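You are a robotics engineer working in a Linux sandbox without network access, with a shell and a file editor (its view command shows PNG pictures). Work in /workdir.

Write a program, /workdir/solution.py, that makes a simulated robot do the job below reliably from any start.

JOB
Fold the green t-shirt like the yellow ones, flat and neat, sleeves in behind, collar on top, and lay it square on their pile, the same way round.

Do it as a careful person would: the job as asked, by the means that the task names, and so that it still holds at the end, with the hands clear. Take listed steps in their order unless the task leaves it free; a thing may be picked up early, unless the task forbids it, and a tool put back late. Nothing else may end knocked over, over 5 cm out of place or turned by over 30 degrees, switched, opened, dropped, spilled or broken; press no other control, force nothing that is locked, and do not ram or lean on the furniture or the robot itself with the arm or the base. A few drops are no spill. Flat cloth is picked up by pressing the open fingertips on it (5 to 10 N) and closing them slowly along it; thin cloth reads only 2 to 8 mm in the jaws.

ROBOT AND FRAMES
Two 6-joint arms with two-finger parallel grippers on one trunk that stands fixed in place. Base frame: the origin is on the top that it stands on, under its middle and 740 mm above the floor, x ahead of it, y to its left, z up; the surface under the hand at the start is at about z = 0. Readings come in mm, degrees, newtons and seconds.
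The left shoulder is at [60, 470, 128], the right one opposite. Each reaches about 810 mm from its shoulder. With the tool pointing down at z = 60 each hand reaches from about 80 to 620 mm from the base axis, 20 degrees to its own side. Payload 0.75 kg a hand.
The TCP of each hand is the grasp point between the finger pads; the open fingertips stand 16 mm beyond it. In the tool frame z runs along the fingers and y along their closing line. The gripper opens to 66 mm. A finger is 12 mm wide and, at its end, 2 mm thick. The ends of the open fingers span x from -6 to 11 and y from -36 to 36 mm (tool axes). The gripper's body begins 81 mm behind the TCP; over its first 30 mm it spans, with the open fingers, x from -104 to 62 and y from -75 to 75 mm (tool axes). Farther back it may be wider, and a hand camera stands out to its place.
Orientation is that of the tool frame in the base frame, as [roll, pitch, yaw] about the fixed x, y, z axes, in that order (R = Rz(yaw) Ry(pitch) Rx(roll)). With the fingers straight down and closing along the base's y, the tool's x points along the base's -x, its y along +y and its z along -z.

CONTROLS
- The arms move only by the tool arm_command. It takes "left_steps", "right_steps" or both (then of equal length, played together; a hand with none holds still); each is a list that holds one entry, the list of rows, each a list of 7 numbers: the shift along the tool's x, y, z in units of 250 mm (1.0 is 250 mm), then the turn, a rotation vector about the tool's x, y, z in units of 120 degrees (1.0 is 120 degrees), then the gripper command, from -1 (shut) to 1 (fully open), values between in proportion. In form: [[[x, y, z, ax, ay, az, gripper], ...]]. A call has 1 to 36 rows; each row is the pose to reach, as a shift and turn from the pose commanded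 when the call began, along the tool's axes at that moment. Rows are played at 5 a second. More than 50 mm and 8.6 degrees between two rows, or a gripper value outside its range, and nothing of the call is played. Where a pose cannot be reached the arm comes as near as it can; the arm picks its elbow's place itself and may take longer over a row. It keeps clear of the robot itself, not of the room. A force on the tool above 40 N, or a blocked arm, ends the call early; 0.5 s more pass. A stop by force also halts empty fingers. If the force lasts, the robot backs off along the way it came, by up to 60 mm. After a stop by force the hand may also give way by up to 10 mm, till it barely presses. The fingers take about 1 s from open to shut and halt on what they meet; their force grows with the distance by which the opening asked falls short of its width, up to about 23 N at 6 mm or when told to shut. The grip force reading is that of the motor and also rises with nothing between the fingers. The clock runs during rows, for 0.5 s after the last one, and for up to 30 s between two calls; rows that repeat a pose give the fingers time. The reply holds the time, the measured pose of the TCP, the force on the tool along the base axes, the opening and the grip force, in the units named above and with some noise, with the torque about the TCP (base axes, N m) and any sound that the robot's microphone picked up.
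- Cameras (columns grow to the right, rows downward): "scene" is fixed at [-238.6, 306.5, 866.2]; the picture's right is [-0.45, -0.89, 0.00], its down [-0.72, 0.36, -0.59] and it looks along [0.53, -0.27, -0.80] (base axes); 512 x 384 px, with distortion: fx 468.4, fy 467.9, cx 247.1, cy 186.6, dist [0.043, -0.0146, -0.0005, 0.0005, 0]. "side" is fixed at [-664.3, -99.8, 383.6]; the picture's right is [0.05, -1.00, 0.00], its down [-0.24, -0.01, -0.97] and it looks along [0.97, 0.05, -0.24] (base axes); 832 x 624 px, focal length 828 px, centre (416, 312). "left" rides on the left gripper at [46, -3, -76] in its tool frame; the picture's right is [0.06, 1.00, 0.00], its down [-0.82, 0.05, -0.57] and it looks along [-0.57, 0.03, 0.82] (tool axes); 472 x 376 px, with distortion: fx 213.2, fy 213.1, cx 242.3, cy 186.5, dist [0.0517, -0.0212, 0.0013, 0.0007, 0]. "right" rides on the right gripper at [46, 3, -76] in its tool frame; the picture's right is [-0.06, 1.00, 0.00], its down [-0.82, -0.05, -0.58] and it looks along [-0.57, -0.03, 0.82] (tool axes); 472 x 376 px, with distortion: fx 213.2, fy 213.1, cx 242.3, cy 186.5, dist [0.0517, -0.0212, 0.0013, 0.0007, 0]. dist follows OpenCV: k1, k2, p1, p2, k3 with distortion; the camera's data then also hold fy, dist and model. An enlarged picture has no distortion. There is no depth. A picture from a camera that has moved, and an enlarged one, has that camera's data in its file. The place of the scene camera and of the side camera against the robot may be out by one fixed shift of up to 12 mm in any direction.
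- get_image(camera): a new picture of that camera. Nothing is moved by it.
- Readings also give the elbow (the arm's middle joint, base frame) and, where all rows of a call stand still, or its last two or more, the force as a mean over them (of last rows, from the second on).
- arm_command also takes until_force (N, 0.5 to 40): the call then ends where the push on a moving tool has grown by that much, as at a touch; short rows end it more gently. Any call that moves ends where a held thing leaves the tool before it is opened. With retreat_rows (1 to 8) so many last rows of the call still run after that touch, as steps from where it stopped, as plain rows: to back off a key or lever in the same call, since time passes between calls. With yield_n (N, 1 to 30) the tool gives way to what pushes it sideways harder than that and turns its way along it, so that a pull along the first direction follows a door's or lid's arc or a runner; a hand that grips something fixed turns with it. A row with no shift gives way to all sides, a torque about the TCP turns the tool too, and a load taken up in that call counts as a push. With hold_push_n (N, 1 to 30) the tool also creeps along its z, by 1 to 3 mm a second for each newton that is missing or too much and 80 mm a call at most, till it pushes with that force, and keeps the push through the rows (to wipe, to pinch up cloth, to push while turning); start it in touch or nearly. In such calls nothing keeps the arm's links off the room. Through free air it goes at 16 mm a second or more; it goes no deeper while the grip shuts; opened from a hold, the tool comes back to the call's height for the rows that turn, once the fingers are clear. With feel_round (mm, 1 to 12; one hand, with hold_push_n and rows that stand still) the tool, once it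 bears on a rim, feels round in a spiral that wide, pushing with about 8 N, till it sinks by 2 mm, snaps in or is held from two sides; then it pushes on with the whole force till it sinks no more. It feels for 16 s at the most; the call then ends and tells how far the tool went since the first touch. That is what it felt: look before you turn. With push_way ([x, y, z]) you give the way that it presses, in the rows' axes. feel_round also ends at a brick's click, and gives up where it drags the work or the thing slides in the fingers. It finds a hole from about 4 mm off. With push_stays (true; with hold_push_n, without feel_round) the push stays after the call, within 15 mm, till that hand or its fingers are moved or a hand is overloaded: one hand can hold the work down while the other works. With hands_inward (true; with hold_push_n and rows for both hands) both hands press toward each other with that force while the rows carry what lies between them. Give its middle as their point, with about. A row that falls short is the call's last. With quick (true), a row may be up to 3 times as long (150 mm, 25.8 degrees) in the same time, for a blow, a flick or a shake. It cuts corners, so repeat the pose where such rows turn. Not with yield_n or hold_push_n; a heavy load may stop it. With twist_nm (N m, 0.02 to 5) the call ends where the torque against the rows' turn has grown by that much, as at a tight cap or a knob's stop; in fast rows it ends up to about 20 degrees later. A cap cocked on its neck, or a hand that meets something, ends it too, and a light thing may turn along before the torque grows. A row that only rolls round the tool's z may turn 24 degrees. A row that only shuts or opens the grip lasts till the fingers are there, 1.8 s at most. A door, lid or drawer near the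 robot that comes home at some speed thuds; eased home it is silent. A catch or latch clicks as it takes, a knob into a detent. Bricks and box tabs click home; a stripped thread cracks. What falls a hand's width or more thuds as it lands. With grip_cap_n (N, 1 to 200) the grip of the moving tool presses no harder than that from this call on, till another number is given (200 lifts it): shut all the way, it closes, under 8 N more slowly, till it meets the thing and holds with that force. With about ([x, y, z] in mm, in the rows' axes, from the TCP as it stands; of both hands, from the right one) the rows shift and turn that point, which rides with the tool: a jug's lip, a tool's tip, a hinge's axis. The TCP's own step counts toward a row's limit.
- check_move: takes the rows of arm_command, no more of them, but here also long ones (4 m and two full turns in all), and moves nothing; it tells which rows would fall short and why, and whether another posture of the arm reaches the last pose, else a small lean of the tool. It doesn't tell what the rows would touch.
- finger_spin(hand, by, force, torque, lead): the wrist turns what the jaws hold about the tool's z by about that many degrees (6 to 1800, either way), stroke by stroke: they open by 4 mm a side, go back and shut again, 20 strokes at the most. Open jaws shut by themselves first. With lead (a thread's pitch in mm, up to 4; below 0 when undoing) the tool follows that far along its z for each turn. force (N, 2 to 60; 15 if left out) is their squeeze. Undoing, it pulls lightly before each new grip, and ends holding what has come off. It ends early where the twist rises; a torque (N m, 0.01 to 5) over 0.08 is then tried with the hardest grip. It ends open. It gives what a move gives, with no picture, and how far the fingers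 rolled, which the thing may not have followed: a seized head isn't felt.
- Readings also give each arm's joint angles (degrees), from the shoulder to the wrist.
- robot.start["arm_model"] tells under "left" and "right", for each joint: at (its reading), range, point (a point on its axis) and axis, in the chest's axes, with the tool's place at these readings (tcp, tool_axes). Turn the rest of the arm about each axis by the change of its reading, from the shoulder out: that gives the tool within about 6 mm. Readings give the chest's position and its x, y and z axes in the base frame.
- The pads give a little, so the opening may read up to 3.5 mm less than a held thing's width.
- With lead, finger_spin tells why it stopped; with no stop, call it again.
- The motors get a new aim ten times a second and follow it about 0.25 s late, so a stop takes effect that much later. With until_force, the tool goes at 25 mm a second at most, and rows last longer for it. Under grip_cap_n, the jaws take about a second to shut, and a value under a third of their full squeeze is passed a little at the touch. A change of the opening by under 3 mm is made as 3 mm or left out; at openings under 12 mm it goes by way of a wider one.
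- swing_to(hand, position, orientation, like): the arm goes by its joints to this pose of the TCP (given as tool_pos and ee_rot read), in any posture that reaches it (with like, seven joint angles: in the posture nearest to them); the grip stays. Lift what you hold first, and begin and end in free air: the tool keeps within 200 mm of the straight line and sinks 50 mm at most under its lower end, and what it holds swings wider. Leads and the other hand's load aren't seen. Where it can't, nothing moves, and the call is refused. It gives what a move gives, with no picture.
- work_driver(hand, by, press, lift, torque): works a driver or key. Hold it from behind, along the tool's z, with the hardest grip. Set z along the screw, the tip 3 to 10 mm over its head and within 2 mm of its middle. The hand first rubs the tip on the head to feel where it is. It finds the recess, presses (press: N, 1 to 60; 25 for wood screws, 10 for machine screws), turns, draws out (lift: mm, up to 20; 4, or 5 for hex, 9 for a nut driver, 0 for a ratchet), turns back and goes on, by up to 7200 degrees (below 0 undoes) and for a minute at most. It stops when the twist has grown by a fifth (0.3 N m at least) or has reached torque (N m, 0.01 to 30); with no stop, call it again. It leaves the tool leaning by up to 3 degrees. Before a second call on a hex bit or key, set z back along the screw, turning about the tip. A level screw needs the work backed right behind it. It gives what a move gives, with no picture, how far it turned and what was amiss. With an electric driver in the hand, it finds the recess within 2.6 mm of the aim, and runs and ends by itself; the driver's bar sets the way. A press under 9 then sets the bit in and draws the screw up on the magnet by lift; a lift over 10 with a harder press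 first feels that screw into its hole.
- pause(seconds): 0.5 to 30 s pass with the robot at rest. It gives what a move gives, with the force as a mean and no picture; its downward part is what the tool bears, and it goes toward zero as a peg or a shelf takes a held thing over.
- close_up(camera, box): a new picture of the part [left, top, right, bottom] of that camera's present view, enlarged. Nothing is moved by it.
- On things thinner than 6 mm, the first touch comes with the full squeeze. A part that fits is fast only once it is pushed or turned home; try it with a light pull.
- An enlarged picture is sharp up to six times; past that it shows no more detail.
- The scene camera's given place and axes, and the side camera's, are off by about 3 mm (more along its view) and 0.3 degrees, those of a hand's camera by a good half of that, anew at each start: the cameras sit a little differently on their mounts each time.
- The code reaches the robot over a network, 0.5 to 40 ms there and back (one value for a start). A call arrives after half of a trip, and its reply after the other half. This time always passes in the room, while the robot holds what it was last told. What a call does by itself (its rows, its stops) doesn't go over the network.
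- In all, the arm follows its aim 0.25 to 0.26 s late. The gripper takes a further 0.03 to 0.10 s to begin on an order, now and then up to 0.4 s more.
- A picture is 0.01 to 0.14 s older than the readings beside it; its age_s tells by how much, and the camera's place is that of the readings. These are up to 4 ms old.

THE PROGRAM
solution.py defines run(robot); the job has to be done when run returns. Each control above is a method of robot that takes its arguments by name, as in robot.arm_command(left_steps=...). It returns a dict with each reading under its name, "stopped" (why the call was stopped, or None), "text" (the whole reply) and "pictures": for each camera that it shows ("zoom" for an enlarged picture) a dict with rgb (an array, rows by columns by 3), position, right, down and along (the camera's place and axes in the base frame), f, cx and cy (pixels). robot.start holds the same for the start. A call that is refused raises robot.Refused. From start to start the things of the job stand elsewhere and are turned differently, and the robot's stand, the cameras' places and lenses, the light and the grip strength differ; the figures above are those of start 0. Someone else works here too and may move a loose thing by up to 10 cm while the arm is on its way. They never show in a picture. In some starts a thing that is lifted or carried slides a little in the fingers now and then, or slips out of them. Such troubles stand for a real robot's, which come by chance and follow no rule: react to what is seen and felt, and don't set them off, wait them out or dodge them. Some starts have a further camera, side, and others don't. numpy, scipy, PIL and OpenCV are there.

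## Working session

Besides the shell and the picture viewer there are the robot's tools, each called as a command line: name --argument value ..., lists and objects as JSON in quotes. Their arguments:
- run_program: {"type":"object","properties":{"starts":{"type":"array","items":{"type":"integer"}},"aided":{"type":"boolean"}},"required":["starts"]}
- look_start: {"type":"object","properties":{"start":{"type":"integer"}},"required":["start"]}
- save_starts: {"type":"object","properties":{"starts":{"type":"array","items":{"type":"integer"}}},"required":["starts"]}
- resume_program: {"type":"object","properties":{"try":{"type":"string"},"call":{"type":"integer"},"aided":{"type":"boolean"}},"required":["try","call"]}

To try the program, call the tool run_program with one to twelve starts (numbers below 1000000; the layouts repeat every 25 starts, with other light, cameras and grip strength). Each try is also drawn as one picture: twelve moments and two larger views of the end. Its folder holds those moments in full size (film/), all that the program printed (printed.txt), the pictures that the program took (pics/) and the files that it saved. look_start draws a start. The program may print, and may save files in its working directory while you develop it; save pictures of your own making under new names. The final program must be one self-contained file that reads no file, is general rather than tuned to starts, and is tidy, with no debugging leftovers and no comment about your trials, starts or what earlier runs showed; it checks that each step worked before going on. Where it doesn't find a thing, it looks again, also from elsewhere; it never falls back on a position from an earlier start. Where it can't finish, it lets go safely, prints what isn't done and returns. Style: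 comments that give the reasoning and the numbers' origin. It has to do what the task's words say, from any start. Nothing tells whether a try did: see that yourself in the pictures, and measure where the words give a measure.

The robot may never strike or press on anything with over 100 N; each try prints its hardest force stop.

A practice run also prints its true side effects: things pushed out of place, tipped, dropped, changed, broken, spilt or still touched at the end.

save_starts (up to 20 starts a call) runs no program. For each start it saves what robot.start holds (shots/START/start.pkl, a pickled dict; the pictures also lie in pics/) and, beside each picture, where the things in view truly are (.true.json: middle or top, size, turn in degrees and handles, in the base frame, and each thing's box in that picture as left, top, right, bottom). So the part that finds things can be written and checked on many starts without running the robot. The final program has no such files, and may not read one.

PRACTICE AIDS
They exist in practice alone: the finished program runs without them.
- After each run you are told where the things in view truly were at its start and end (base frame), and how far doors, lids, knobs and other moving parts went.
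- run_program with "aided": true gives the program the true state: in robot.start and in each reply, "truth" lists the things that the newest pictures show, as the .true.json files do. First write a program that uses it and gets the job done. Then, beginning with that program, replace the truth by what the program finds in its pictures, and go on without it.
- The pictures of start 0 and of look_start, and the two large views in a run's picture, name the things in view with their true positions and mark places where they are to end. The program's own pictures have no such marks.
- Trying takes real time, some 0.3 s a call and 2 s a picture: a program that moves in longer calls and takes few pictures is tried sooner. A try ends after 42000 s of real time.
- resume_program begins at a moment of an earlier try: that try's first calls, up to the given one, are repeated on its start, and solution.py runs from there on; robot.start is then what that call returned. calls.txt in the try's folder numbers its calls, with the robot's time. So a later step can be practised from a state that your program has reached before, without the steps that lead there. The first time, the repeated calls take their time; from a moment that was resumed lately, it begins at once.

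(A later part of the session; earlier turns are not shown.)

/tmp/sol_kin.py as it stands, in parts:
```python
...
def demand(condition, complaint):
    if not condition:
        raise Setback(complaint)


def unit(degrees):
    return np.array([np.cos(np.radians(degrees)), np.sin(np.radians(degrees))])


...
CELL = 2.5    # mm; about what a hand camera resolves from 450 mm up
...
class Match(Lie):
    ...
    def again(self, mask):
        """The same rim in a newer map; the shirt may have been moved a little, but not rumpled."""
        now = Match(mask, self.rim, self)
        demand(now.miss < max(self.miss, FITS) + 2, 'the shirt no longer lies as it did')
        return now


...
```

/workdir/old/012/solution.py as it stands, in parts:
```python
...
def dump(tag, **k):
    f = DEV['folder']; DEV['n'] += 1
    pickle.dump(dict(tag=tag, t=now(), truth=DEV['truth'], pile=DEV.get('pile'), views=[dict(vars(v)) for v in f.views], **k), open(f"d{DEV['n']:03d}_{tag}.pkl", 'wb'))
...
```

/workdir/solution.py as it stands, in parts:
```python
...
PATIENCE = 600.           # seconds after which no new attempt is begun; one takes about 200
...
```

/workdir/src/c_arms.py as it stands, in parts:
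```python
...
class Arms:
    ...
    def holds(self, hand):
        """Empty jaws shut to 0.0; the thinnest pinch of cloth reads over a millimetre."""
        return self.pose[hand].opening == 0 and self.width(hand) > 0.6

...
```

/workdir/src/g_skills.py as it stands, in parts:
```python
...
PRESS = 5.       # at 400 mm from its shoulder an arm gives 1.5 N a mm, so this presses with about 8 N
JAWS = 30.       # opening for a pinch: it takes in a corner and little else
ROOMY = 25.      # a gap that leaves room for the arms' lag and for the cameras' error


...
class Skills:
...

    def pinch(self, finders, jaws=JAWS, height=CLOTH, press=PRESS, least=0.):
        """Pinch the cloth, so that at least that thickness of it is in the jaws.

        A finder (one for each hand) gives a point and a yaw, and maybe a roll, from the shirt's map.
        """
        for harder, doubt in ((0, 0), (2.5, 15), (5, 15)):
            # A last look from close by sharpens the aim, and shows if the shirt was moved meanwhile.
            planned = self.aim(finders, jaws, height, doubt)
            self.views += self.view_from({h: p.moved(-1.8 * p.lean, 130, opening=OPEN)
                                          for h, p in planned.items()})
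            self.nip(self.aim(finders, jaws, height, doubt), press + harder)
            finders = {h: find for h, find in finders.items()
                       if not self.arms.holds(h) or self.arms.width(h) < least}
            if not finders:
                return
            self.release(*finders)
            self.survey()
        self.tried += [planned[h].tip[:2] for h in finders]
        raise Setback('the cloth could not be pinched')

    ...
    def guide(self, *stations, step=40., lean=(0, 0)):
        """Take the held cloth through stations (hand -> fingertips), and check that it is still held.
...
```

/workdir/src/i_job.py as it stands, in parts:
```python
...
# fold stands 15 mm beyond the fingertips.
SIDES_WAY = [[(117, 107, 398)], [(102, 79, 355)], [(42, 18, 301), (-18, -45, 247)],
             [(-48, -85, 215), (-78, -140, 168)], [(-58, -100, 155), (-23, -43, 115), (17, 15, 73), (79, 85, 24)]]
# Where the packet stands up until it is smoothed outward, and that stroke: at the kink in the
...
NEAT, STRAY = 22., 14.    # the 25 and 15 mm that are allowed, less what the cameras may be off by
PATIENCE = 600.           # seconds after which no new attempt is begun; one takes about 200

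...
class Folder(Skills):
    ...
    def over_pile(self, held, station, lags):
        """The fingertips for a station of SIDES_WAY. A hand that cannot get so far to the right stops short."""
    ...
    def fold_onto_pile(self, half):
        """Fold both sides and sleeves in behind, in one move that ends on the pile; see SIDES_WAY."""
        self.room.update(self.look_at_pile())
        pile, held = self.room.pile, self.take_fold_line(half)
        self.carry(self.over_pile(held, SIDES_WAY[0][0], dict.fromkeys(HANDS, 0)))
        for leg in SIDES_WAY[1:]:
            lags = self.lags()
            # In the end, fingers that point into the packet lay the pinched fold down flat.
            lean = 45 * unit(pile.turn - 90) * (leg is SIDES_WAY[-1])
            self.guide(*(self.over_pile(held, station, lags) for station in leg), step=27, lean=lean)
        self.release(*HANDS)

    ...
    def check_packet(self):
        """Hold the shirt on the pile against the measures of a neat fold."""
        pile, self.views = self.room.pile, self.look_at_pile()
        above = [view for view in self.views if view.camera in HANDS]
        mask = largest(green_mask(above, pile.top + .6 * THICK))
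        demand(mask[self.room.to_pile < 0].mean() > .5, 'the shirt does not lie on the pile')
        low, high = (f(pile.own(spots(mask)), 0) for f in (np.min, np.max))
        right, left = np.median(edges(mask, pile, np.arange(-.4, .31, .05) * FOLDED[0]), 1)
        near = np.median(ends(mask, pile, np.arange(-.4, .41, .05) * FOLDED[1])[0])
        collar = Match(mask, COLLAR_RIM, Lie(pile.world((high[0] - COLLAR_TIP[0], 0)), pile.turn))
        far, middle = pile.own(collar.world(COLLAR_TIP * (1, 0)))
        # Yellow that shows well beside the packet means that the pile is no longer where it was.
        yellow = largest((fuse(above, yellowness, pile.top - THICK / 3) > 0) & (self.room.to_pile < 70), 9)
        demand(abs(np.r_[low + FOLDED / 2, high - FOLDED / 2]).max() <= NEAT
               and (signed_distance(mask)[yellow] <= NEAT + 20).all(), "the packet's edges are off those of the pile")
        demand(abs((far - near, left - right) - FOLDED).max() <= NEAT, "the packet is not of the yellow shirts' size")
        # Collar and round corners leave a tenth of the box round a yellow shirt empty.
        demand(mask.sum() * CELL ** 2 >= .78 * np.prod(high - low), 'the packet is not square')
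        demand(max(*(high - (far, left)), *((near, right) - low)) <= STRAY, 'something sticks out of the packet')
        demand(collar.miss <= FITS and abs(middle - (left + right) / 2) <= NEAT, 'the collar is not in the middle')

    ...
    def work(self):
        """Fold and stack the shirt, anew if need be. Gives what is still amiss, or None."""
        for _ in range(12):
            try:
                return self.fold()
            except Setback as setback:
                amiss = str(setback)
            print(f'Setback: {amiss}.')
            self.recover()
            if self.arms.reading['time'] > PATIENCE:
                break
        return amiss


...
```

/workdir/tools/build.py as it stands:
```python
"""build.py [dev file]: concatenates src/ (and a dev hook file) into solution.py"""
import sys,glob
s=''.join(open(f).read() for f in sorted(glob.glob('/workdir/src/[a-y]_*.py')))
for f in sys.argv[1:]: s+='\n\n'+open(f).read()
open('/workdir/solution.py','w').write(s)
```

```bash
cd /workdir; python3 - <<'E'
import re
p='src/i_job.py'; s=open(p).read()
s=s.replace("""SIDES_WAY = [[(117, 107, 398)], [(102, 79, 355)], [(42, 18, 301), (-18, -45, 247)],
             [(-48, -85, 215), (-78, -140, 168)], [(-58, -100, 155), (-23, -43, 115), (17, 15, 73), (79, 85, 24)]]""",
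"""SIDES_WAY = [[(117, 107, 398)], [(102, 79, 355)], [(42, 8, 301), (-18, -65, 247)],
             [(-48, -108, 215), (-78, -152, 168)], [(-58, -108, 155), (-23, -45, 115), (17, 12, 73), (79, 80, 24)]]""")
s=s.replace("""            # In the end, fingers that point into the packet lay the pinched fold down flat.
            lean = 45 * unit(pile.turn - 90) * (leg is SIDES_WAY[-1])
            self.guide(*(self.over_pile(held, station, lags) for station in leg), step=27, lean=lean)
""","""            self.guide(*(self.over_pile(held, station, lags) for station in leg), step=27, lean=lean)
""")
s=s.replace("""        for leg in SIDES_WAY[1:]:
            lags = self.lags()
""","""        # Fingers that point to the right bend the stiff crease that way, and in the end lay the fold down flat.
        lean = 45 * unit(pile.turn - 90)
        for leg in SIDES_WAY[1:]:
            lags = self.lags()
""")
s=s.replace("""        # Collar and round corners leave a tenth of the box round a yellow shirt empty.
        demand(mask.sum() * CELL ** 2 >= .78 *""","""        # Collar and round corners leave a tenth of the box round a yellow shirt empty; allow half as much again.
        demand(mask.sum() * CELL ** 2 >= .85 *""")
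s=s.replace("PATIENCE = 600.           # seconds after which no new attempt is begun; one takes about 200",
            "PATIENCE = 900.           # seconds after which no new attempt is begun; one takes about 200")
s=s.replace("for _ in range(12):\n            try:","for _ in range(20):\n            try:")
open(p,'w').write(s)
p='src/g_skills.py'; s=open(p).read()
s=s.replace("press=PRESS, least=0.):","press=PRESS, least=FIRM):")
s=s.replace("JAWS = 30.       # opening for a pinch: it takes in a corner and little else\n",
 "JAWS = 30.       # opening for a pinch: it takes in a corner and little else\nFIRM = 1.1       # jaws that read less have only the cloth's very edge, which slips out\n")
open(p,'w').write(s)
p='src/c_arms.py'; s=open(p).read()
s=s.replace('"""Empty jaws shut to 0.0; the thinnest pinch of cloth reads over a millimetre."""','"""Empty jaws shut to 0.0; the thinnest pinch of cloth reads about a millimetre."""')
open(p,'w').write(s)
E
python3 tools/build.py dev/hooks.py; cp solution.py /tmp/sol_kin.py; python3 tools/build.py; cat tools/kin_all.sh; awk 'length>120' solution.py; python3 -m pyflakes solution.py; grep -n "OVERHEAD" solution.py
```

```text
#!/bin/bash
# kin_all.sh SEED PAR layouts...
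S=$1; P=$2; shift; shift
echo "$@" | tr ' ' '\n' | xargs -P $P -I{} sh -c "SOL=/tmp/sol_kin.py KIN=1 OMP_NUM_THREADS=1 python3 tools/sim.py {} $S 2>&1 | tail -4 | cut -c1-200 | sed \"s/^/{}: /\""
657:NEAREST, OVERHEAD = 185., 125.    # how near to its shoulder it gets: on the table, and high above its turret
742:                                2 * (out - np.linspace(OVERHEAD, NEAREST, len(way))).min(1)]
1032:                if abs(ahead) < OVERHEAD:
1033:                    middle[1] -= SIDE[hand] * max(np.sqrt(OVERHEAD ** 2 - ahead ** 2) + SIDE[hand] * aside, 0)
python3.13: No module named pyflakes
```

```bash
cd /workdir; time bash tools/kin_all.sh 7 2 3 10 24 16; BACK=1 PAT=400 bash tools/kin_all.sh 8 2 13 5
```

```text
10: The shirt lies folded on the pile.
10: 10 7 robot s 179 real 46 extent on pile [-114.  -93.] [113.  93.] neck [101.  20.] hems [[74.0, 32.0], [74.0, -32.0]]
3: The shirt lies folded on the pile.
3: 3 7 robot s 200 real 46 extent on pile [-114.  -93.] [113.  93.] neck [101.  20.] hems [[74.0, 32.0], [74.0, -32.0]]
24: The shirt lies folded on the pile.
24: 24 7 robot s 184 real 39 extent on pile [-114.  -93.] [113.  93.] neck [101.  20.] hems [[74.0, 32.0], [74.0, -32.0]]
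16: The shirt lies folded on the pile.
16: 16 7 robot s 197 real 42 extent on pile [-114.  -93.] [113.  93.] neck [101.  20.] hems [[74.0, 32.0], [74.0, -32.0]]
5: The shirt lies folded on the pile.
5: 5 8 robot s 309 real 68 extent on pile [-114.  -93.] [113.  93.] neck [101.  20.] hems [[74.0, 32.0], [74.0, -32.0]]
13: The shirt lies folded on the pile.
13: 13 8 robot s 305 real 76 extent on pile [-114.  -93.] [113.  93.] neck [101.  20.] hems [[74.0, 32.0], [74.0, -32.0]]
real	1m31.741s
user	2m50.795s
sys	0m3.431s
```

```bash
cd /workdir; cp -r src /tmp/src_031; cp -r src old/src_031; md5sum solution.py
grep -c "dump(\|truth" solution.py
```

```text
1bf25320e152041685cdca6a4b5a893f  solution.py
0
```

run_program --starts '[1101,1102,1103,1106,1109,1110,1112,1114,1116,1119,1122,1124]'

```text
start 1101: the program ran to its end; ended at 252 s after 160 calls; force stops 0; side effects: none; picture: runs/031_start1101/film.png
truly, at the start (base frame, mm): green t-shirt middle [191.0, 145.0, 22.0], its own corners (two of the hem, then the upper outer ends) [[216.0, 95.0, 3.0], [185.0, 149.0, 2.0], [252.0, 180.0, 1.0], [78.0, 97.0, 2.0]], the middle of its top edge [155.0, 190.0, 2.0], 22% lying open; shallow washing basket middle [500.0, 470.0, 35.0], turned -90.0 degrees; folded yellow t-shirt middle [128.0, -239.0, 31.0], turned -63.0 degrees; folded yellow t-shirt middle [125.0, -240.0, 10.0], turned -65.0 degrees
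truly, at the end (base frame, mm): green t-shirt middle [130.0, -240.0, 53.0], its own corners (two of the hem, then the upper outer ends) [[187.0, -165.0, 43.0], [193.0, -203.0, 43.0], [132.0, -195.0, 43.0], [144.0, -248.0, 60.0]], the middle of its top edge [232.0, -178.0, 42.0], 31% lying open; shallow washing basket middle [500.0, 470.0, 35.0], turned -90.0 degrees; folded yellow t-shirt middle [131.0, -233.0, 31.0], turned -60.0 degrees; folded yellow t-shirt middle [126.0, -235.0, 10.0], turned -63.0 degrees
The shirt lies folded on the pile.

start 1102: the program ran to its end; ended at 439 s after 276 calls; force stops 0; side effects: none; picture: runs/031_start1102/film.png
truly, at the start (base frame, mm): green t-shirt middle [202.0, 30.0, 22.0], its own corners (two of the hem, then the upper outer ends) [[226.0, -20.0, 3.0], [196.0, 34.0, 2.0], [264.0, 63.0, 1.0], [88.0, -16.0, 2.0]], the middle of its top edge [167.0, 75.0, 2.0], 22% lying open; shallow washing basket middle [500.0, 370.0, 35.0], turned -90.0 degrees; folded yellow t-shirt middle [184.0, -238.0, 31.0], turned -99.0 degrees; folded yellow t-shirt middle [182.0, -240.0, 10.0], turned -102.0 degrees
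truly, at the end (base frame, mm): green t-shirt middle [185.0, -240.0, 53.0], its own corners (two of the hem, then the upper outer ends) [[257.0, -205.0, 47.0], [258.0, -266.0, 43.0], [226.0, -210.0, 43.0], [200.0, -256.0, 54.0]], the middle of its top edge [305.0, -251.0, 33.0], 32% lying open; shallow washing basket middle [500.0, 370.0, 35.0], turned -90.0 degrees; folded yellow t-shirt middle [184.0, -238.0, 31.0], turned -99.0 degrees; folded yellow t-shirt middle [182.0, -240.0, 10.0], turned -102.0 degrees
Setback: stopped in row 1 (right hand): the held thing left the tool; the commanded pose is now the measured one.
The shirt lies folded on the pile.

start 1103: the program ran to its end; ended at 633 s after 389 calls; force stops 0; side effects: none; picture: runs/031_start1103/film.png
truly, at the start (base frame, mm): green t-shirt middle [2.0, 219.0, 22.0], its own corners (two of the hem, then the upper outer ends) [[33.0, 173.0, 3.0], [-5.0, 222.0, 2.0], [58.0, 262.0, 1.0], [-105.0, 157.0, 2.0]], the middle of its top edge [-40.0, 259.0, 2.0], 22% lying open; shallow washing basket middle [400.0, 520.0, 35.0], turned -90.0 degrees; folded yellow t-shirt middle [60.0, -239.0, 31.0], turned -103.0 degrees
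truly, at the end (base frame, mm): green t-shirt middle [67.0, -245.0, 53.0], its own corners (two of the hem, then the upper outer ends) [[132.0, -200.0, 49.0], [158.0, -281.0, 43.0], [140.0, -237.0, 43.0], [62.0, -260.0, 53.0]], the middle of its top edge [175.0, -261.0, 37.0], 30% lying open; shallow washing basket middle [400.0, 520.0, 35.0], turned -90.0 degrees; folded yellow t-shirt middle [60.0, -239.0, 31.0], turned -103.0 degrees
Setback: the packet's edges are off those of the pile.
The shirt lies folded on the pile.

start 1106: the program ran to its end; ended at 764 s after 479 calls; force stops 1, the hardest at 44 N; side effects: none; picture: runs/031_start1106/film.png
truly, at the start (base frame, mm): green t-shirt middle [141.0, 182.0, 22.0], its own corners (two of the hem, then the upper outer ends) [[167.0, 133.0, 3.0], [135.0, 186.0, 2.0], [202.0, 218.0, 1.0], [28.0, 133.0, 2.0]], the middle of its top edge [104.0, 226.0, 2.0], 22% lying open; shallow washing basket middle [500.0, 470.0, 35.0], turned -90.0 degrees; folded yellow t-shirt middle [111.0, -215.0, 31.0], turned -67.0 degrees; folded yellow t-shirt middle [108.0, -213.0, 10.0], turned -70.0 degrees
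truly, at the end (base frame, mm): green t-shirt middle [110.0, -204.0, 53.0], its own corners (two of the hem, then the upper outer ends) [[155.0, -163.0, 47.0], [166.0, -169.0, 46.0], [154.0, -159.0, 42.0], [124.0, -207.0, 57.0]], the middle of its top edge [219.0, -157.0, 36.0], 31% lying open; shallow washing basket middle [500.0, 470.0, 35.0], turned -90.0 degrees; folded yellow t-shirt middle [111.0, -215.0, 31.0], turned -67.0 degrees; folded yellow t-shirt middle [108.0, -213.0, 10.0], turned -70.0 degrees
Setback: a hand fell short of its aim.
Setback: the left hand cannot reach [ 405. -231.    0.].
Setback: the halves do not lie square on each other.
The shirt lies folded on the pile.

start 1109: the program ran to its end; ended at 1027 s after 663 calls; force stops 0; side effects: none; picture: runs/031_start1109/film.png
truly, at the start (base frame, mm): green t-shirt middle [164.0, 205.0, 22.0], its own corners (two of the hem, then the upper outer ends) [[166.0, 150.0, 3.0], [160.0, 212.0, 2.0], [234.0, 211.0, 1.0], [41.0, 211.0, 2.0]], the middle of its top edge [150.0, 261.0, 2.0], 22% lying open; folded yellow t-shirt middle [166.0, -239.0, 31.0], turned -94.0 degrees; folded yellow t-shirt middle [164.0, -239.0, 10.0], turned -97.0 degrees; shallow washing basket middle [450.0, 520.0, 35.0], turned -90.0 degrees
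truly, at the end (base frame, mm): green t-shirt middle [359.0, 36.0, 8.0], its own corners (two of the hem, then the upper outer ends) [[511.0, -60.0, 10.0], [379.0, 195.0, 4.0], [265.0, 208.0, 1.0], [450.0, -105.0, 1.0]], the middle of its top edge [456.0, 81.0, 6.0], 50% lying open; folded yellow t-shirt middle [166.0, -239.0, 31.0], turned -94.0 degrees; shallow washing basket middle [450.0, 520.0, 35.0], turned -90.0 degrees; folded yellow t-shirt middle [164.0, -239.0, 10.0], turned -97.0 degrees
Setback: the packet is not square.
Setback: the left hand cannot reach [ 392. -263.    0.].
Setback: a corner of the shirt is not where it should be.
Setback: neither the hem nor the shoulders came to lie open.
Setback: the hem did not come to lie open.
Setback: the shoulders did not come to lie flat.
Setback: the front of the shirt does not show.
Not done: the shirt is not neatly folded and stacked, for the front of the shirt does not show.

start 1110: the program ran to its end; ended at 233 s after 149 calls; force stops 0; side effects: none; picture: runs/031_start1110/film.png
truly, at the start (base frame, mm): green t-shirt middle [134.0, 182.0, 22.0], its own corners (two of the hem, then the upper outer ends) [[175.0, 145.0, 3.0], [127.0, 183.0, 2.0], [177.0, 237.0, 1.0], [47.0, 95.0, 2.0]], the middle of its top edge [83.0, 209.0, 2.0], 21% lying open; shallow washing basket middle [500.0, 470.0, 35.0], turned -90.0 degrees; folded yellow t-shirt middle [197.0, -137.0, 31.0], turned -81.0 degrees; folded yellow t-shirt middle [197.0, -128.0, 10.0], turned -84.0 degrees
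truly, at the end (base frame, mm): green t-shirt middle [187.0, -141.0, 52.0], its own corners (two of the hem, then the upper outer ends) [[267.0, -90.0, 51.0], [267.0, -153.0, 43.0], [237.0, -115.0, 43.0], [206.0, -172.0, 51.0]], the middle of its top edge [303.0, -116.0, 44.0], 31% lying open; shallow washing basket middle [500.0, 472.0, 35.0], turned -90.0 degrees; folded yellow t-shirt middle [197.0, -137.0, 31.0], turned -81.0 degrees; folded yellow t-shirt middle [197.0, -128.0, 10.0], turned -84.0 degrees
The shirt lies folded on the pile.

start 1112: the program ran to its end; ended at 232 s after 149 calls; force stops 0; side effects: none; picture: runs/031_start1112/film.png
truly, at the start (base frame, mm): green t-shirt middle [195.0, 180.0, 22.0], its own corners (two of the hem, then the upper outer ends) [[223.0, 132.0, 3.0], [189.0, 183.0, 2.0], [253.0, 219.0, 1.0], [85.0, 124.0, 2.0]], the middle of its top edge [155.0, 222.0, 2.0], 22% lying open; shallow washing basket middle [500.0, 470.0, 35.0], turned -90.0 degrees; folded yellow t-shirt middle [179.0, -202.0, 31.0], turned -105.0 degrees; folded yellow t-shirt middle [177.0, -199.0, 10.0], turned -108.0 degrees
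truly, at the end (base frame, mm): green t-shirt middle [166.0, -201.0, 53.0], its own corners (two of the hem, then the upper outer ends) [[241.0, -183.0, 56.0], [221.0, -232.0, 43.0], [192.0, -176.0, 43.0], [189.0, -234.0, 53.0]], the middle of its top edge [286.0, -229.0, 43.0], 31% lying open; shallow washing basket middle [500.0, 470.0, 35.0], turned -90.0 degrees; folded yellow t-shirt middle [179.0, -202.0, 31.0], turned -105.0 degrees; folded yellow t-shirt middle [177.0, -199.0, 10.0], turned -108.0 degrees
The shirt lies folded on the pile.

start 1114: the program ran to its end; ended at 230 s after 149 calls; force stops 0; side effects: none; picture: runs/031_start1114/film.png
truly, at the start (base frame, mm): green t-shirt middle [124.0, 218.0, 22.0], its own corners (two of the hem, then the upper outer ends) [[154.0, 171.0, 3.0], [118.0, 221.0, 2.0], [181.0, 259.0, 1.0], [16.0, 159.0, 2.0]], the middle of its top edge [83.0, 259.0, 2.0], 22% lying open; shallow washing basket middle [500.0, 470.0, 35.0], turned -90.0 degrees; folded yellow t-shirt middle [205.0, -200.0, 31.0], turned -90.0 degrees; folded yellow t-shirt middle [204.0, -198.0, 10.0], turned -93.0 degrees
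truly, at the end (base frame, mm): green t-shirt middle [194.0, -206.0, 53.0], its own corners (two of the hem, then the upper outer ends) [[288.0, -153.0, 47.0], [266.0, -197.0, 43.0], [228.0, -167.0, 43.0], [207.0, -233.0, 53.0]], the middle of its top edge [312.0, -199.0, 44.0], 30% lying open; folded yellow t-shirt middle [205.0, -200.0, 31.0], turned -90.0 degrees; shallow washing basket middle [500.0, 470.0, 35.0], turned -90.0 degrees; folded yellow t-shirt middle [204.0, -198.0, 10.0], turned -93.0 degrees
The shirt lies folded on the pile.

start 1116: the program ran to its end; ended at 238 s after 149 calls; force stops 0; side effects: none; picture: runs/031_start1116/film.png
truly, at the start (base frame, mm): green t-shirt middle [200.0, 2.0, 22.0], its own corners (two of the hem, then the upper outer ends) [[218.0, -50.0, 3.0], [195.0, 7.0, 2.0], [266.0, 28.0, 1.0], [81.0, -28.0, 2.0]], the middle of its top edge [171.0, 52.0, 2.0], 22% lying open; folded yellow t-shirt middle [134.0, -237.0, 31.0], turned -109.0 degrees; folded yellow t-shirt middle [132.0, -231.0, 10.0], turned -111.0 degrees; shallow washing basket middle [500.0, 370.0, 35.0], turned -90.0 degrees
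truly, at the end (base frame, mm): green t-shirt middle [130.0, -235.0, 54.0], its own corners (two of the hem, then the upper outer ends) [[200.0, -210.0, 55.0], [205.0, -282.0, 43.0], [183.0, -257.0, 43.0], [128.0, -270.0, 59.0]], the middle of its top edge [248.0, -262.0, 43.0], 31% lying open; shallow washing basket middle [500.0, 370.0, 35.0], turned -90.0 degrees; folded yellow t-shirt middle [134.0, -237.0, 31.0], turned -109.0 degrees; folded yellow t-shirt middle [132.0, -231.0, 10.0], turned -111.0 degrees
The shirt lies folded on the pile.

start 1119: the program ran to its end; ended at 268 s after 160 calls; force stops 0; side effects: none; picture: runs/031_start1119/film.png
truly, at the start (base frame, mm): green t-shirt middle [215.0, 237.0, 22.0], its own corners (two of the hem, then the upper outer ends) [[239.0, 187.0, 3.0], [209.0, 241.0, 2.0], [277.0, 271.0, 1.0], [101.0, 191.0, 2.0]], the middle of its top edge [179.0, 282.0, 2.0], 22% lying open; shallow washing basket middle [500.0, 520.0, 35.0], turned -90.0 degrees; folded yellow t-shirt middle [217.0, -245.0, 31.0], turned -87.0 degrees; folded yellow t-shirt middle [217.0, -241.0, 10.0], turned -90.0 degrees
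truly, at the end (base frame, mm): green t-shirt middle [227.0, -244.0, 56.0], its own corners (two of the hem, then the upper outer ends) [[300.0, -204.0, 43.0], [316.0, -256.0, 46.0], [277.0, -215.0, 43.0], [211.0, -270.0, 57.0]], the middle of its top edge [332.0, -239.0, 41.0], 28% lying open; folded yellow t-shirt middle [217.0, -245.0, 31.0], turned -87.0 degrees; folded yellow t-shirt middle [217.0, -241.0, 10.0], turned -90.0 degrees; shallow washing basket middle [500.0, 520.0, 35.0], turned -90.0 degrees
The shirt lies folded on the pile.

start 1122: the program ran to its end; ended at 238 s after 149 calls; force stops 0; side effects: none; picture: runs/031_start1122/film.png
truly, at the start (base frame, mm): green t-shirt middle [197.0, 183.0, 22.0], its own corners (two of the hem, then the upper outer ends) [[212.0, 129.0, 3.0], [192.0, 188.0, 2.0], [264.0, 205.0, 1.0], [77.0, 160.0, 2.0]], the middle of its top edge [171.0, 234.0, 2.0], 22% lying open; shallow washing basket middle [500.0, 470.0, 35.0], turned -90.0 degrees; folded yellow t-shirt middle [204.0, -217.0, 31.0], turned -66.0 degrees; folded yellow t-shirt middle [201.0, -216.0, 10.0], turned -68.0 degrees
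truly, at the end (base frame, mm): green t-shirt middle [197.0, -225.0, 52.0], its own corners (two of the hem, then the upper outer ends) [[259.0, -146.0, 43.0], [271.0, -200.0, 43.0], [224.0, -184.0, 43.0], [220.0, -247.0, 51.0]], the middle of its top edge [301.0, -168.0, 43.0], 32% lying open; folded yellow t-shirt middle [204.0, -217.0, 31.0], turned -65.0 degrees; shallow washing basket middle [500.0, 470.0, 35.0], turned -90.0 degrees; folded yellow t-shirt middle [201.0, -216.0, 10.0], turned -68.0 degrees
The shirt lies folded on the pile.

start 1124: the program ran to its end; ended at 259 s after 161 calls; force stops 1, the hardest at 40 N; side effects: none; picture: runs/031_start1124/film.png
truly, at the start (base frame, mm): green t-shirt middle [212.0, 155.0, 22.0], its own corners (two of the hem, then the upper outer ends) [[224.0, 100.0, 3.0], [208.0, 160.0, 2.0], [280.0, 173.0, 1.0], [91.0, 136.0, 2.0]], the middle of its top edge [188.0, 207.0, 2.0], 22% lying open; shallow washing basket middle [500.0, 470.0, 35.0], turned -90.0 degrees; folded yellow t-shirt middle [230.0, -156.0, 31.0], turned -67.0 degrees; folded yellow t-shirt middle [227.0, -154.0, 10.0], turned -69.0 degrees
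truly, at the end (base frame, mm): green t-shirt middle [220.0, -165.0, 52.0], its own corners (two of the hem, then the upper outer ends) [[289.0, -75.0, 43.0], [288.0, -139.0, 43.0], [238.0, -125.0, 43.0], [244.0, -182.0, 51.0]], the middle of its top edge [326.0, -115.0, 43.0], 31% lying open; folded yellow t-shirt middle [227.0, -156.0, 31.0], turned -67.0 degrees; shallow washing basket middle [501.0, 470.0, 35.0], turned -90.0 degrees; folded yellow t-shirt middle [225.0, -154.0, 10.0], turned -70.0 degrees
Setback: the way of a hand is not free.
The shirt lies folded on the pile.
```

```bash
cd /workdir; md5sum solution.py
cat tools/cpackets.py; python3 tools/cpackets.py 031
```

```text
1bf25320e152041685cdca6a4b5a893f  solution.py
"""cpackets.py RUN: last look at each packet of a clean run, in the true pile's frame"""
import sys; sys.path.insert(0,'/workdir/tools')
from clean import *
from truth import truth
ims=[]
for run in sorted(glob.glob(f'/workdir/runs/{sys.argv[1]}_start*')):
    S=int(run.split('start')[-1])
    if sys.argv[2:] and str(S) not in sys.argv[2:]: continue
    e,room=bearings(run); tp=truth(S%25).get('pile'); p=room.pile
    if tp: p.origin,p.turn=np.array(tp['centre'][:2]),wrap(tp['yaw']+90)
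    vs=[v for v in views(run,files(run)[-3:]) if v.camera in HANDS]
    mask=largest(green_mask(vs,p.top+.6*THICK)); low,high=(f(p.own(spots(mask)),0) for f in(np.min,np.max))
    right,left=np.median(edges(mask,p,np.arange(-.4,.31,.05)*FOLDED[0]),1); near=np.median(ends(mask,p,np.arange(-.4,.41,.05)*FOLDED[1])[0])
    col=Match(mask,COLLAR_RIM,Lie(p.world((high[0]-COLLAR_TIP[0],0)),p.turn)); far,mid=p.own(col.world(COLLAR_TIP*(1,0)))
    print(S,'true' if tp else 'est ','box',low,high,'size',high-low,'off',np.r_[low+FOLDED/2,high-FOLDED/2],f'near {near:.0f} far {far:.0f} right {right:.0f} left {left:.0f} stray {max(*(high-(far,left)),*((near,right)-low)):.0f} collar b {mid:.0f} turn {wrap(col.turn-p.turn):.0f} fill {mask.sum()*CELL**2/np.prod(high-low):.2f}')
    ax=np.arange(168,-168,-.7); g=plane(ax,ax,58); g[...,:2]=p.world(g[...,:2]); tot=0;W=1e-30
    for v in vs:
        rgb,seen=v.sample(g); ray=g-np.float32(v.pos); f2=(ray*ray).sum(-1); w=seen*np.float64(ray[...,2]**4/f2**3*1e5)**6; tot=tot+w[...,None]*rgb; W=W+w
    im=np.uint8(np.clip(tot/W[...,None]*1.25,0,255))[...,::-1].copy()
    for m,c in((0,(0,0,255)),(25,(255,255,255))): cv2.rectangle(im,(int((168-94.5-m)/.7),int((168-114.5-m)/.7)),(int((168+94.5+m)/.7),int((168+114.5+m)/.7)),c,1)
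    cv2.putText(im,str(S),(8,24),0,.7,(255,255,255),2); ims.append(im)
cv2.imwrite('/workdir/view/sheet.jpg',montage(ims,4,(480,480)))
1101 true box [-113. -109.] [130.  96.] size [243. 205.] off [  1. -14.  15.   2.] near -103 far 125 right -105 left 93 stray 10 collar b 1 turn 5 fill 0.86
1102 true box [-109. -105.] [125. 101.] size [234. 207.] off [  6. -11.  10.   7.] near -100 far 125 right -104 left 98 stray 9 collar b 0 turn 1 fill 0.90
1103 true box [-102. -103.] [133. 105.] size [234. 208.] off [13. -9. 18. 10.] near -88 far 130 right -99 left 102 stray 14 collar b 2 turn 5 fill 0.87
1106 true box [-115.  -95.] [132. 114.] size [247. 209.] off [-0. -1. 18. 19.] near -100 far 129 right -91 left 112 stray 15 collar b 8 turn 7 fill 0.85
1109 true box [ 42. 140.] [308. 434.] size [267. 294.] off [156. 234. 194. 339.] near -300 far 72 right -300 left 299 stray 236 collar b 344 turn 3 fill 0.64
1110 true box [-120. -109.] [116. 101.] size [236. 210.] off [ -5. -14.   2.   7.] near -117 far 117 right -107 left 99 stray 3 collar b 2 turn -2 fill 0.91
1112 true box [-125. -108.] [109. 102.] size [233. 210.] off [-10. -13.  -6.   8.] near -122 far 110 right -103 left 99 stray 5 collar b 0 turn 0 fill 0.89
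1114 true box [-120. -110.] [112.  95.] size [232. 205.] off [ -6. -16.  -2.   0.] near -116 far 110 right -108 left 93 stray 4 collar b 1 turn 5 fill 0.91
1116 true box [-126. -102.] [119. 106.] size [246. 208.] off [-12.  -7.   5.  12.] near -117 far 119 right -98 left 102 stray 9 collar b 6 turn 8 fill 0.87
1119 true box [-112.  -97.] [111.  98.] size [223. 195.] off [ 3. -3. -3.  4.] near -103 far 111 right -91 left 97 stray 9 collar b -4 turn -4 fill 0.89
1122 true box [-112. -114.] [120.  98.] size [232. 211.] off [  2. -19.   6.   3.] near -108 far 119 right -112 left 96 stray 4 collar b 3 turn 3 fill 0.92
1124 true box [-113. -109.] [114.  99.] size [228. 209.] off [  1. -15.  -0.   5.] near -111 far 114 right -108 left 98 stray 2 collar b 0 turn 1 fill 0.93
```

View /workdir/view/sheet.jpg

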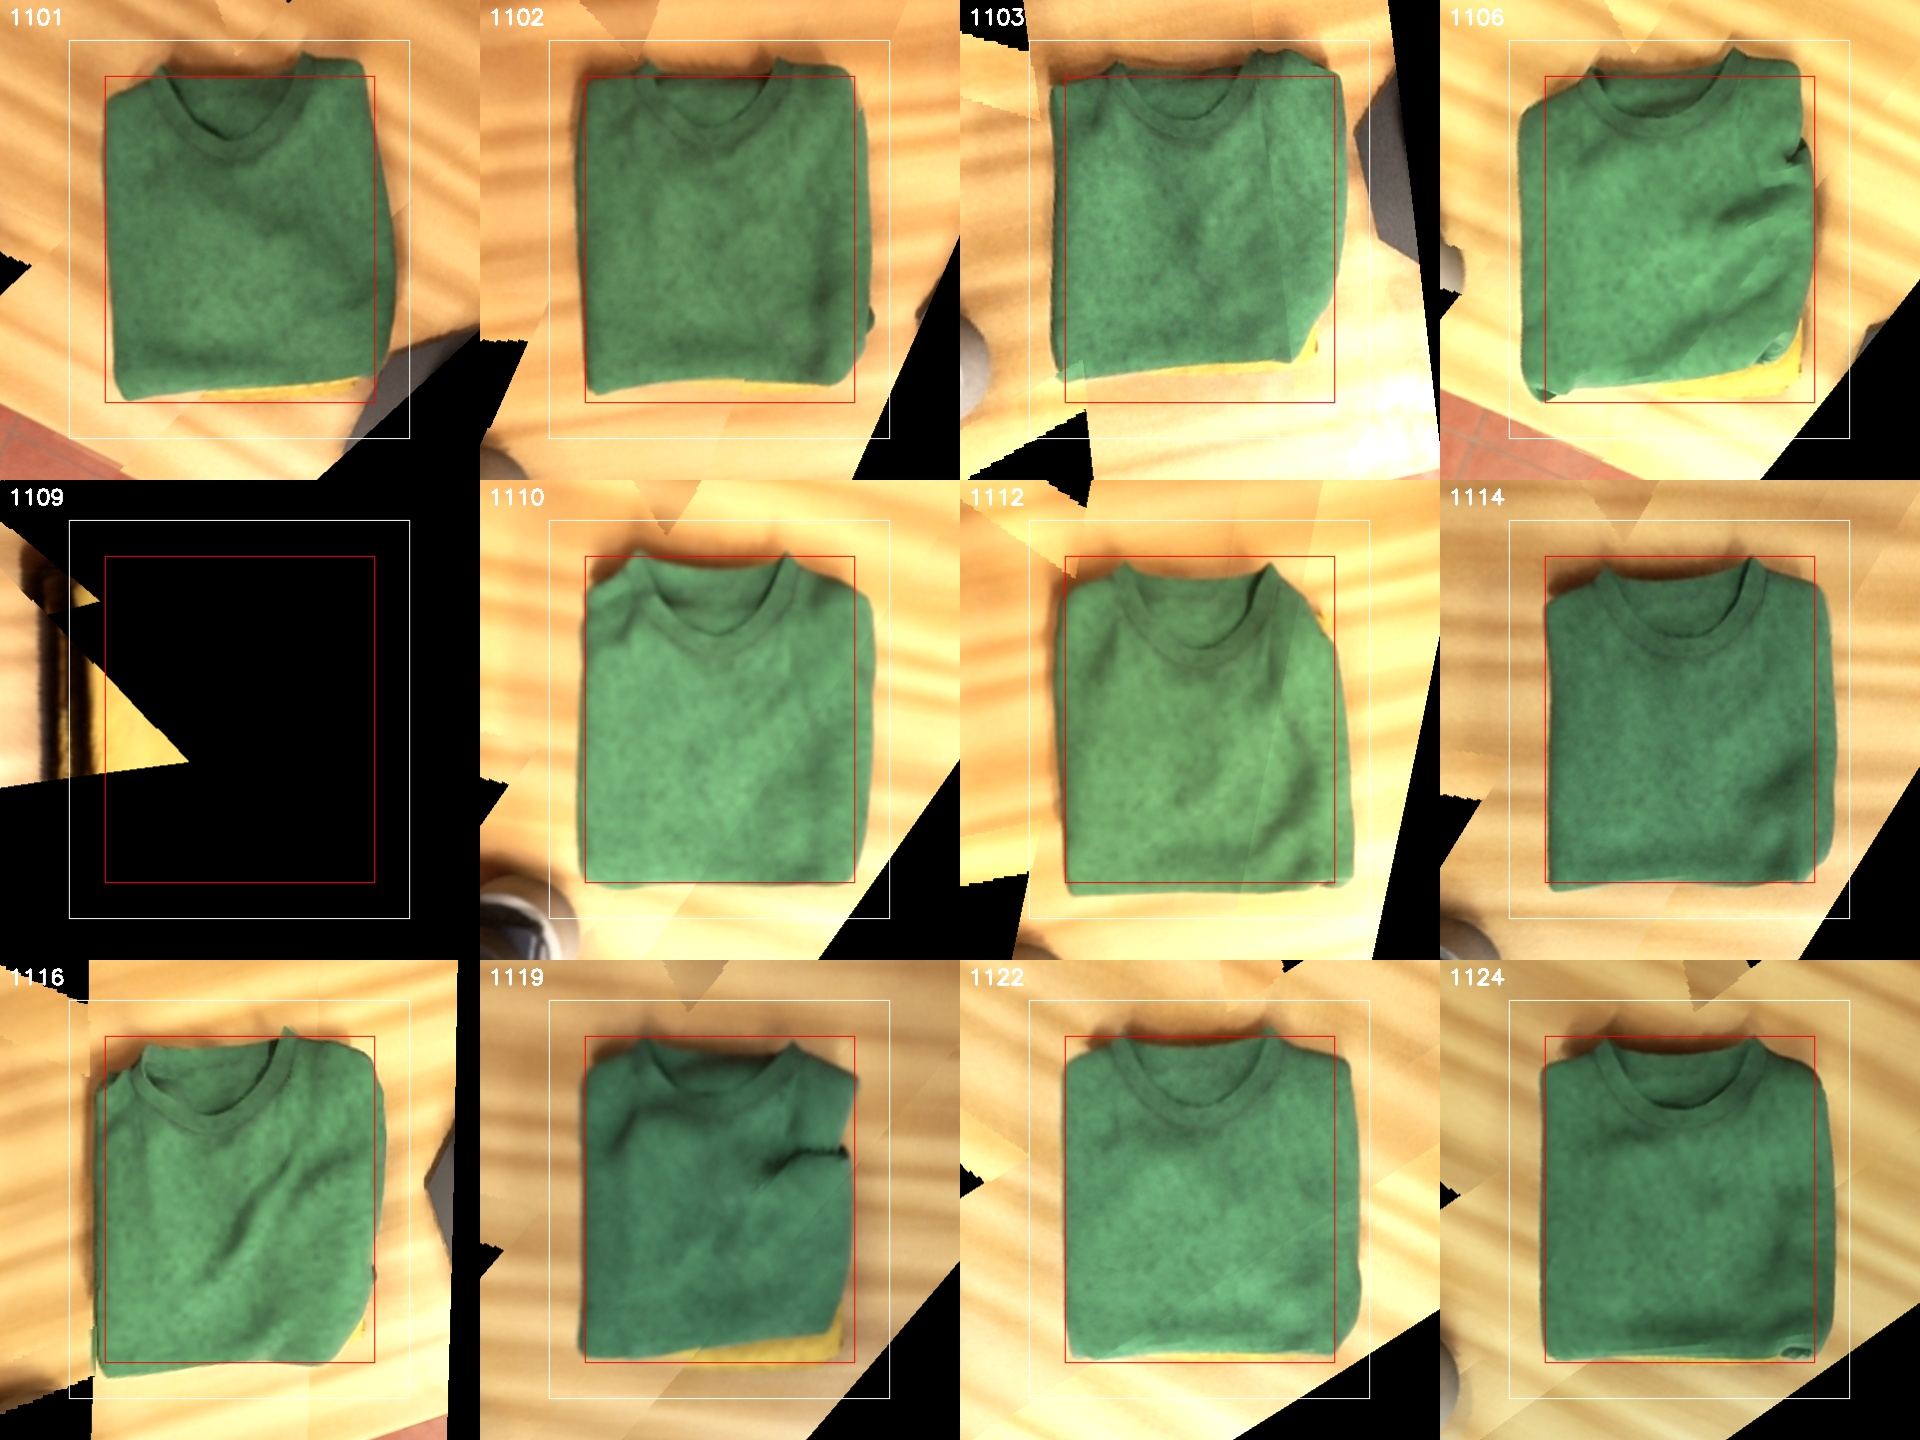

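```bash
cd /workdir; cat tools/clean.py tools/cstory.py
```

```text
"""views of a clean run rebuilt from its pics"""
import sys; sys.path.insert(0,'/workdir/tools')
from top import *
import json,os,re
from PIL import Image
np.set_printoptions(precision=0,suppress=True,linewidth=200)
MOUNT={L:(np.array([46.7,-3.1,-75.9]),np.array([[.061,-.816,-.575],[.998,.05,.036],[-.001,-.576,.817]])),R:(np.array([46.5,3.,-76.8]),np.array([[-.06,-.817,-.574],[.998,-.049,-.035],[0,-.575,.818]]))}
def ortho3(M): u,_,v=np.linalg.svd(M); return u@v
def load(f,cam=None,opening=66.):
    p=json.load(open(f)); p['rgb']=np.array(Image.open(f[:-5]+'.png').convert('RGB')); cam=cam or f[:-5].split('_')[-1]; rd={}
    if cam in HANDS:
        A=ortho3(np.array([p[k] for k in('right','down','along')]).T@MOUNT[cam][1].T); q=inverse(cam,np.array(p['position'])-A@MOUNT[cam][0],A); q[[0,3,5]]*=-SIDE[cam]
        rd={cam+'_joint angles':[q[0],q[1],0,*q[2:]],cam+'_gripper_width':opening}
    v=View(cam,p,rd); v.n=int(os.path.basename(f).split('_')[0]); return v
def files(run): return sorted((f for f in glob.glob(run+'/pics/*.json') if 'true' not in f and 'zoom' not in f and '/000_' not in f),key=lambda f:int(os.path.basename(f).split('_')[0]))
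def bearings(run):
    c=run+'/bearings.pkl'
    if not os.path.exists(c):
        vs=[load(f) for f in files(run)[:17]]; e,n=calibrate(vs,far_edge(vs)+15); room=Room(vs); pickle.dump((e,n,{**vars(room),'pile':vars(room.pile)}),open(c,'wb'))
    e,n,r=pickle.load(open(c,'rb')); room=Room.__new__(Room); p=Pile.__new__(Pile); vars(p).update(r['pile']); vars(room).update({**r,'pile':p}); return e,room
def views(run,fs):
    e,_=bearings(run); vs=[load(f) for f in fs]
    for v in vs: v.correct(e[v.camera])
    return vs
if __name__=='__main__':
    for run in sys.argv[1:]: e,room=bearings(run); print(run,room.pile.origin,round(room.pile.turn,1),room.pile.top,room.far)
"""cstory.py RUNDIR: fused top view for each look (scene picture + following hand pictures) of a clean run"""
import sys; sys.path.insert(0,'/workdir/tools')
from clean import *
def looks(run):
    fs=files(run)[17:]; out=[]; i=0; num=lambda f:int(os.path.basename(f).split('_')[0])
    for i,f in enumerate(fs):
        if 'scene' in f:
            g=[f]
            for h in fs[i+1:i+6]:
                if 'scene' in h or num(h)-num(g[-1])>5: break
                g.append(h)
            out.append(g)
    return out
def times(run):
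    """picture file -> (call, time)"""
    calls=[l.split() for l in open(run+'/calls.txt')]; gets=[(int(c[0]),float(c[1])) for c in calls if c[3]=='get_image']
    return dict(zip(files(run),gets))
if __name__=='__main__':
    ims=[]
    for run in sys.argv[1:]:
        T=times(run); box,res=(-120,720,-420,460),2.3
        for g in looks(run):
            vs=views(run,g); im=ortho(vs,np.arange(box[1],box[0],-res),np.arange(box[3],box[2],-res))[...,::-1].copy()
            cv2.putText(im,f'{run[-4:]} #{T[g[0]][0]} {T[g[0]][1]:.0f}s p{vs[0].n} x{len(g)}',(5,20),0,.6,(255,255,255),2); ims.append(im)
    cv2.imwrite('/workdir/view/sheet.jpg',montage(ims,5 if len(ims)<=20 else 6,(383,366) if len(ims)<=20 else (325,310)))
```

```bash
cd /workdir; timeout 400 python3 tools/cstory.py runs/031_start1109; ls -l --time-style=full-iso runs/031_start*/printed.txt | awk '{print $7,$9}'
```

```text
05:04:13.498928062 runs/031_start1101/printed.txt
05:40:54.002829240 runs/031_start1102/printed.txt
06:22:10.134718040 runs/031_start1103/printed.txt
06:57:05.902623921 runs/031_start1106/printed.txt
07:37:09.667143307 runs/031_start1109/printed.txt
04:59:27.850940891 runs/031_start1110/printed.txt
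04:56:56.370947693 runs/031_start1112/printed.txt
04:58:40.250943028 runs/031_start1114/printed.txt
04:56:33.902948702 runs/031_start1116/printed.txt
05:11:48.070907648 runs/031_start1119/printed.txt
04:59:49.350939925 runs/031_start1122/printed.txt
05:06:32.094921838 runs/031_start1124/printed.txt
```

View /workdir/view/sheet.jpg

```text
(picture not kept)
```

```bash
cd /workdir; timeout 500 python3 tools/cstory.py runs/031_start1102 runs/031_start1103 && cp view/sheet.jpg view/a.jpg; timeout 300 python3 tools/cstory.py runs/031_start1106
```

```text
(no output)
```

View /workdir/view/a.jpg

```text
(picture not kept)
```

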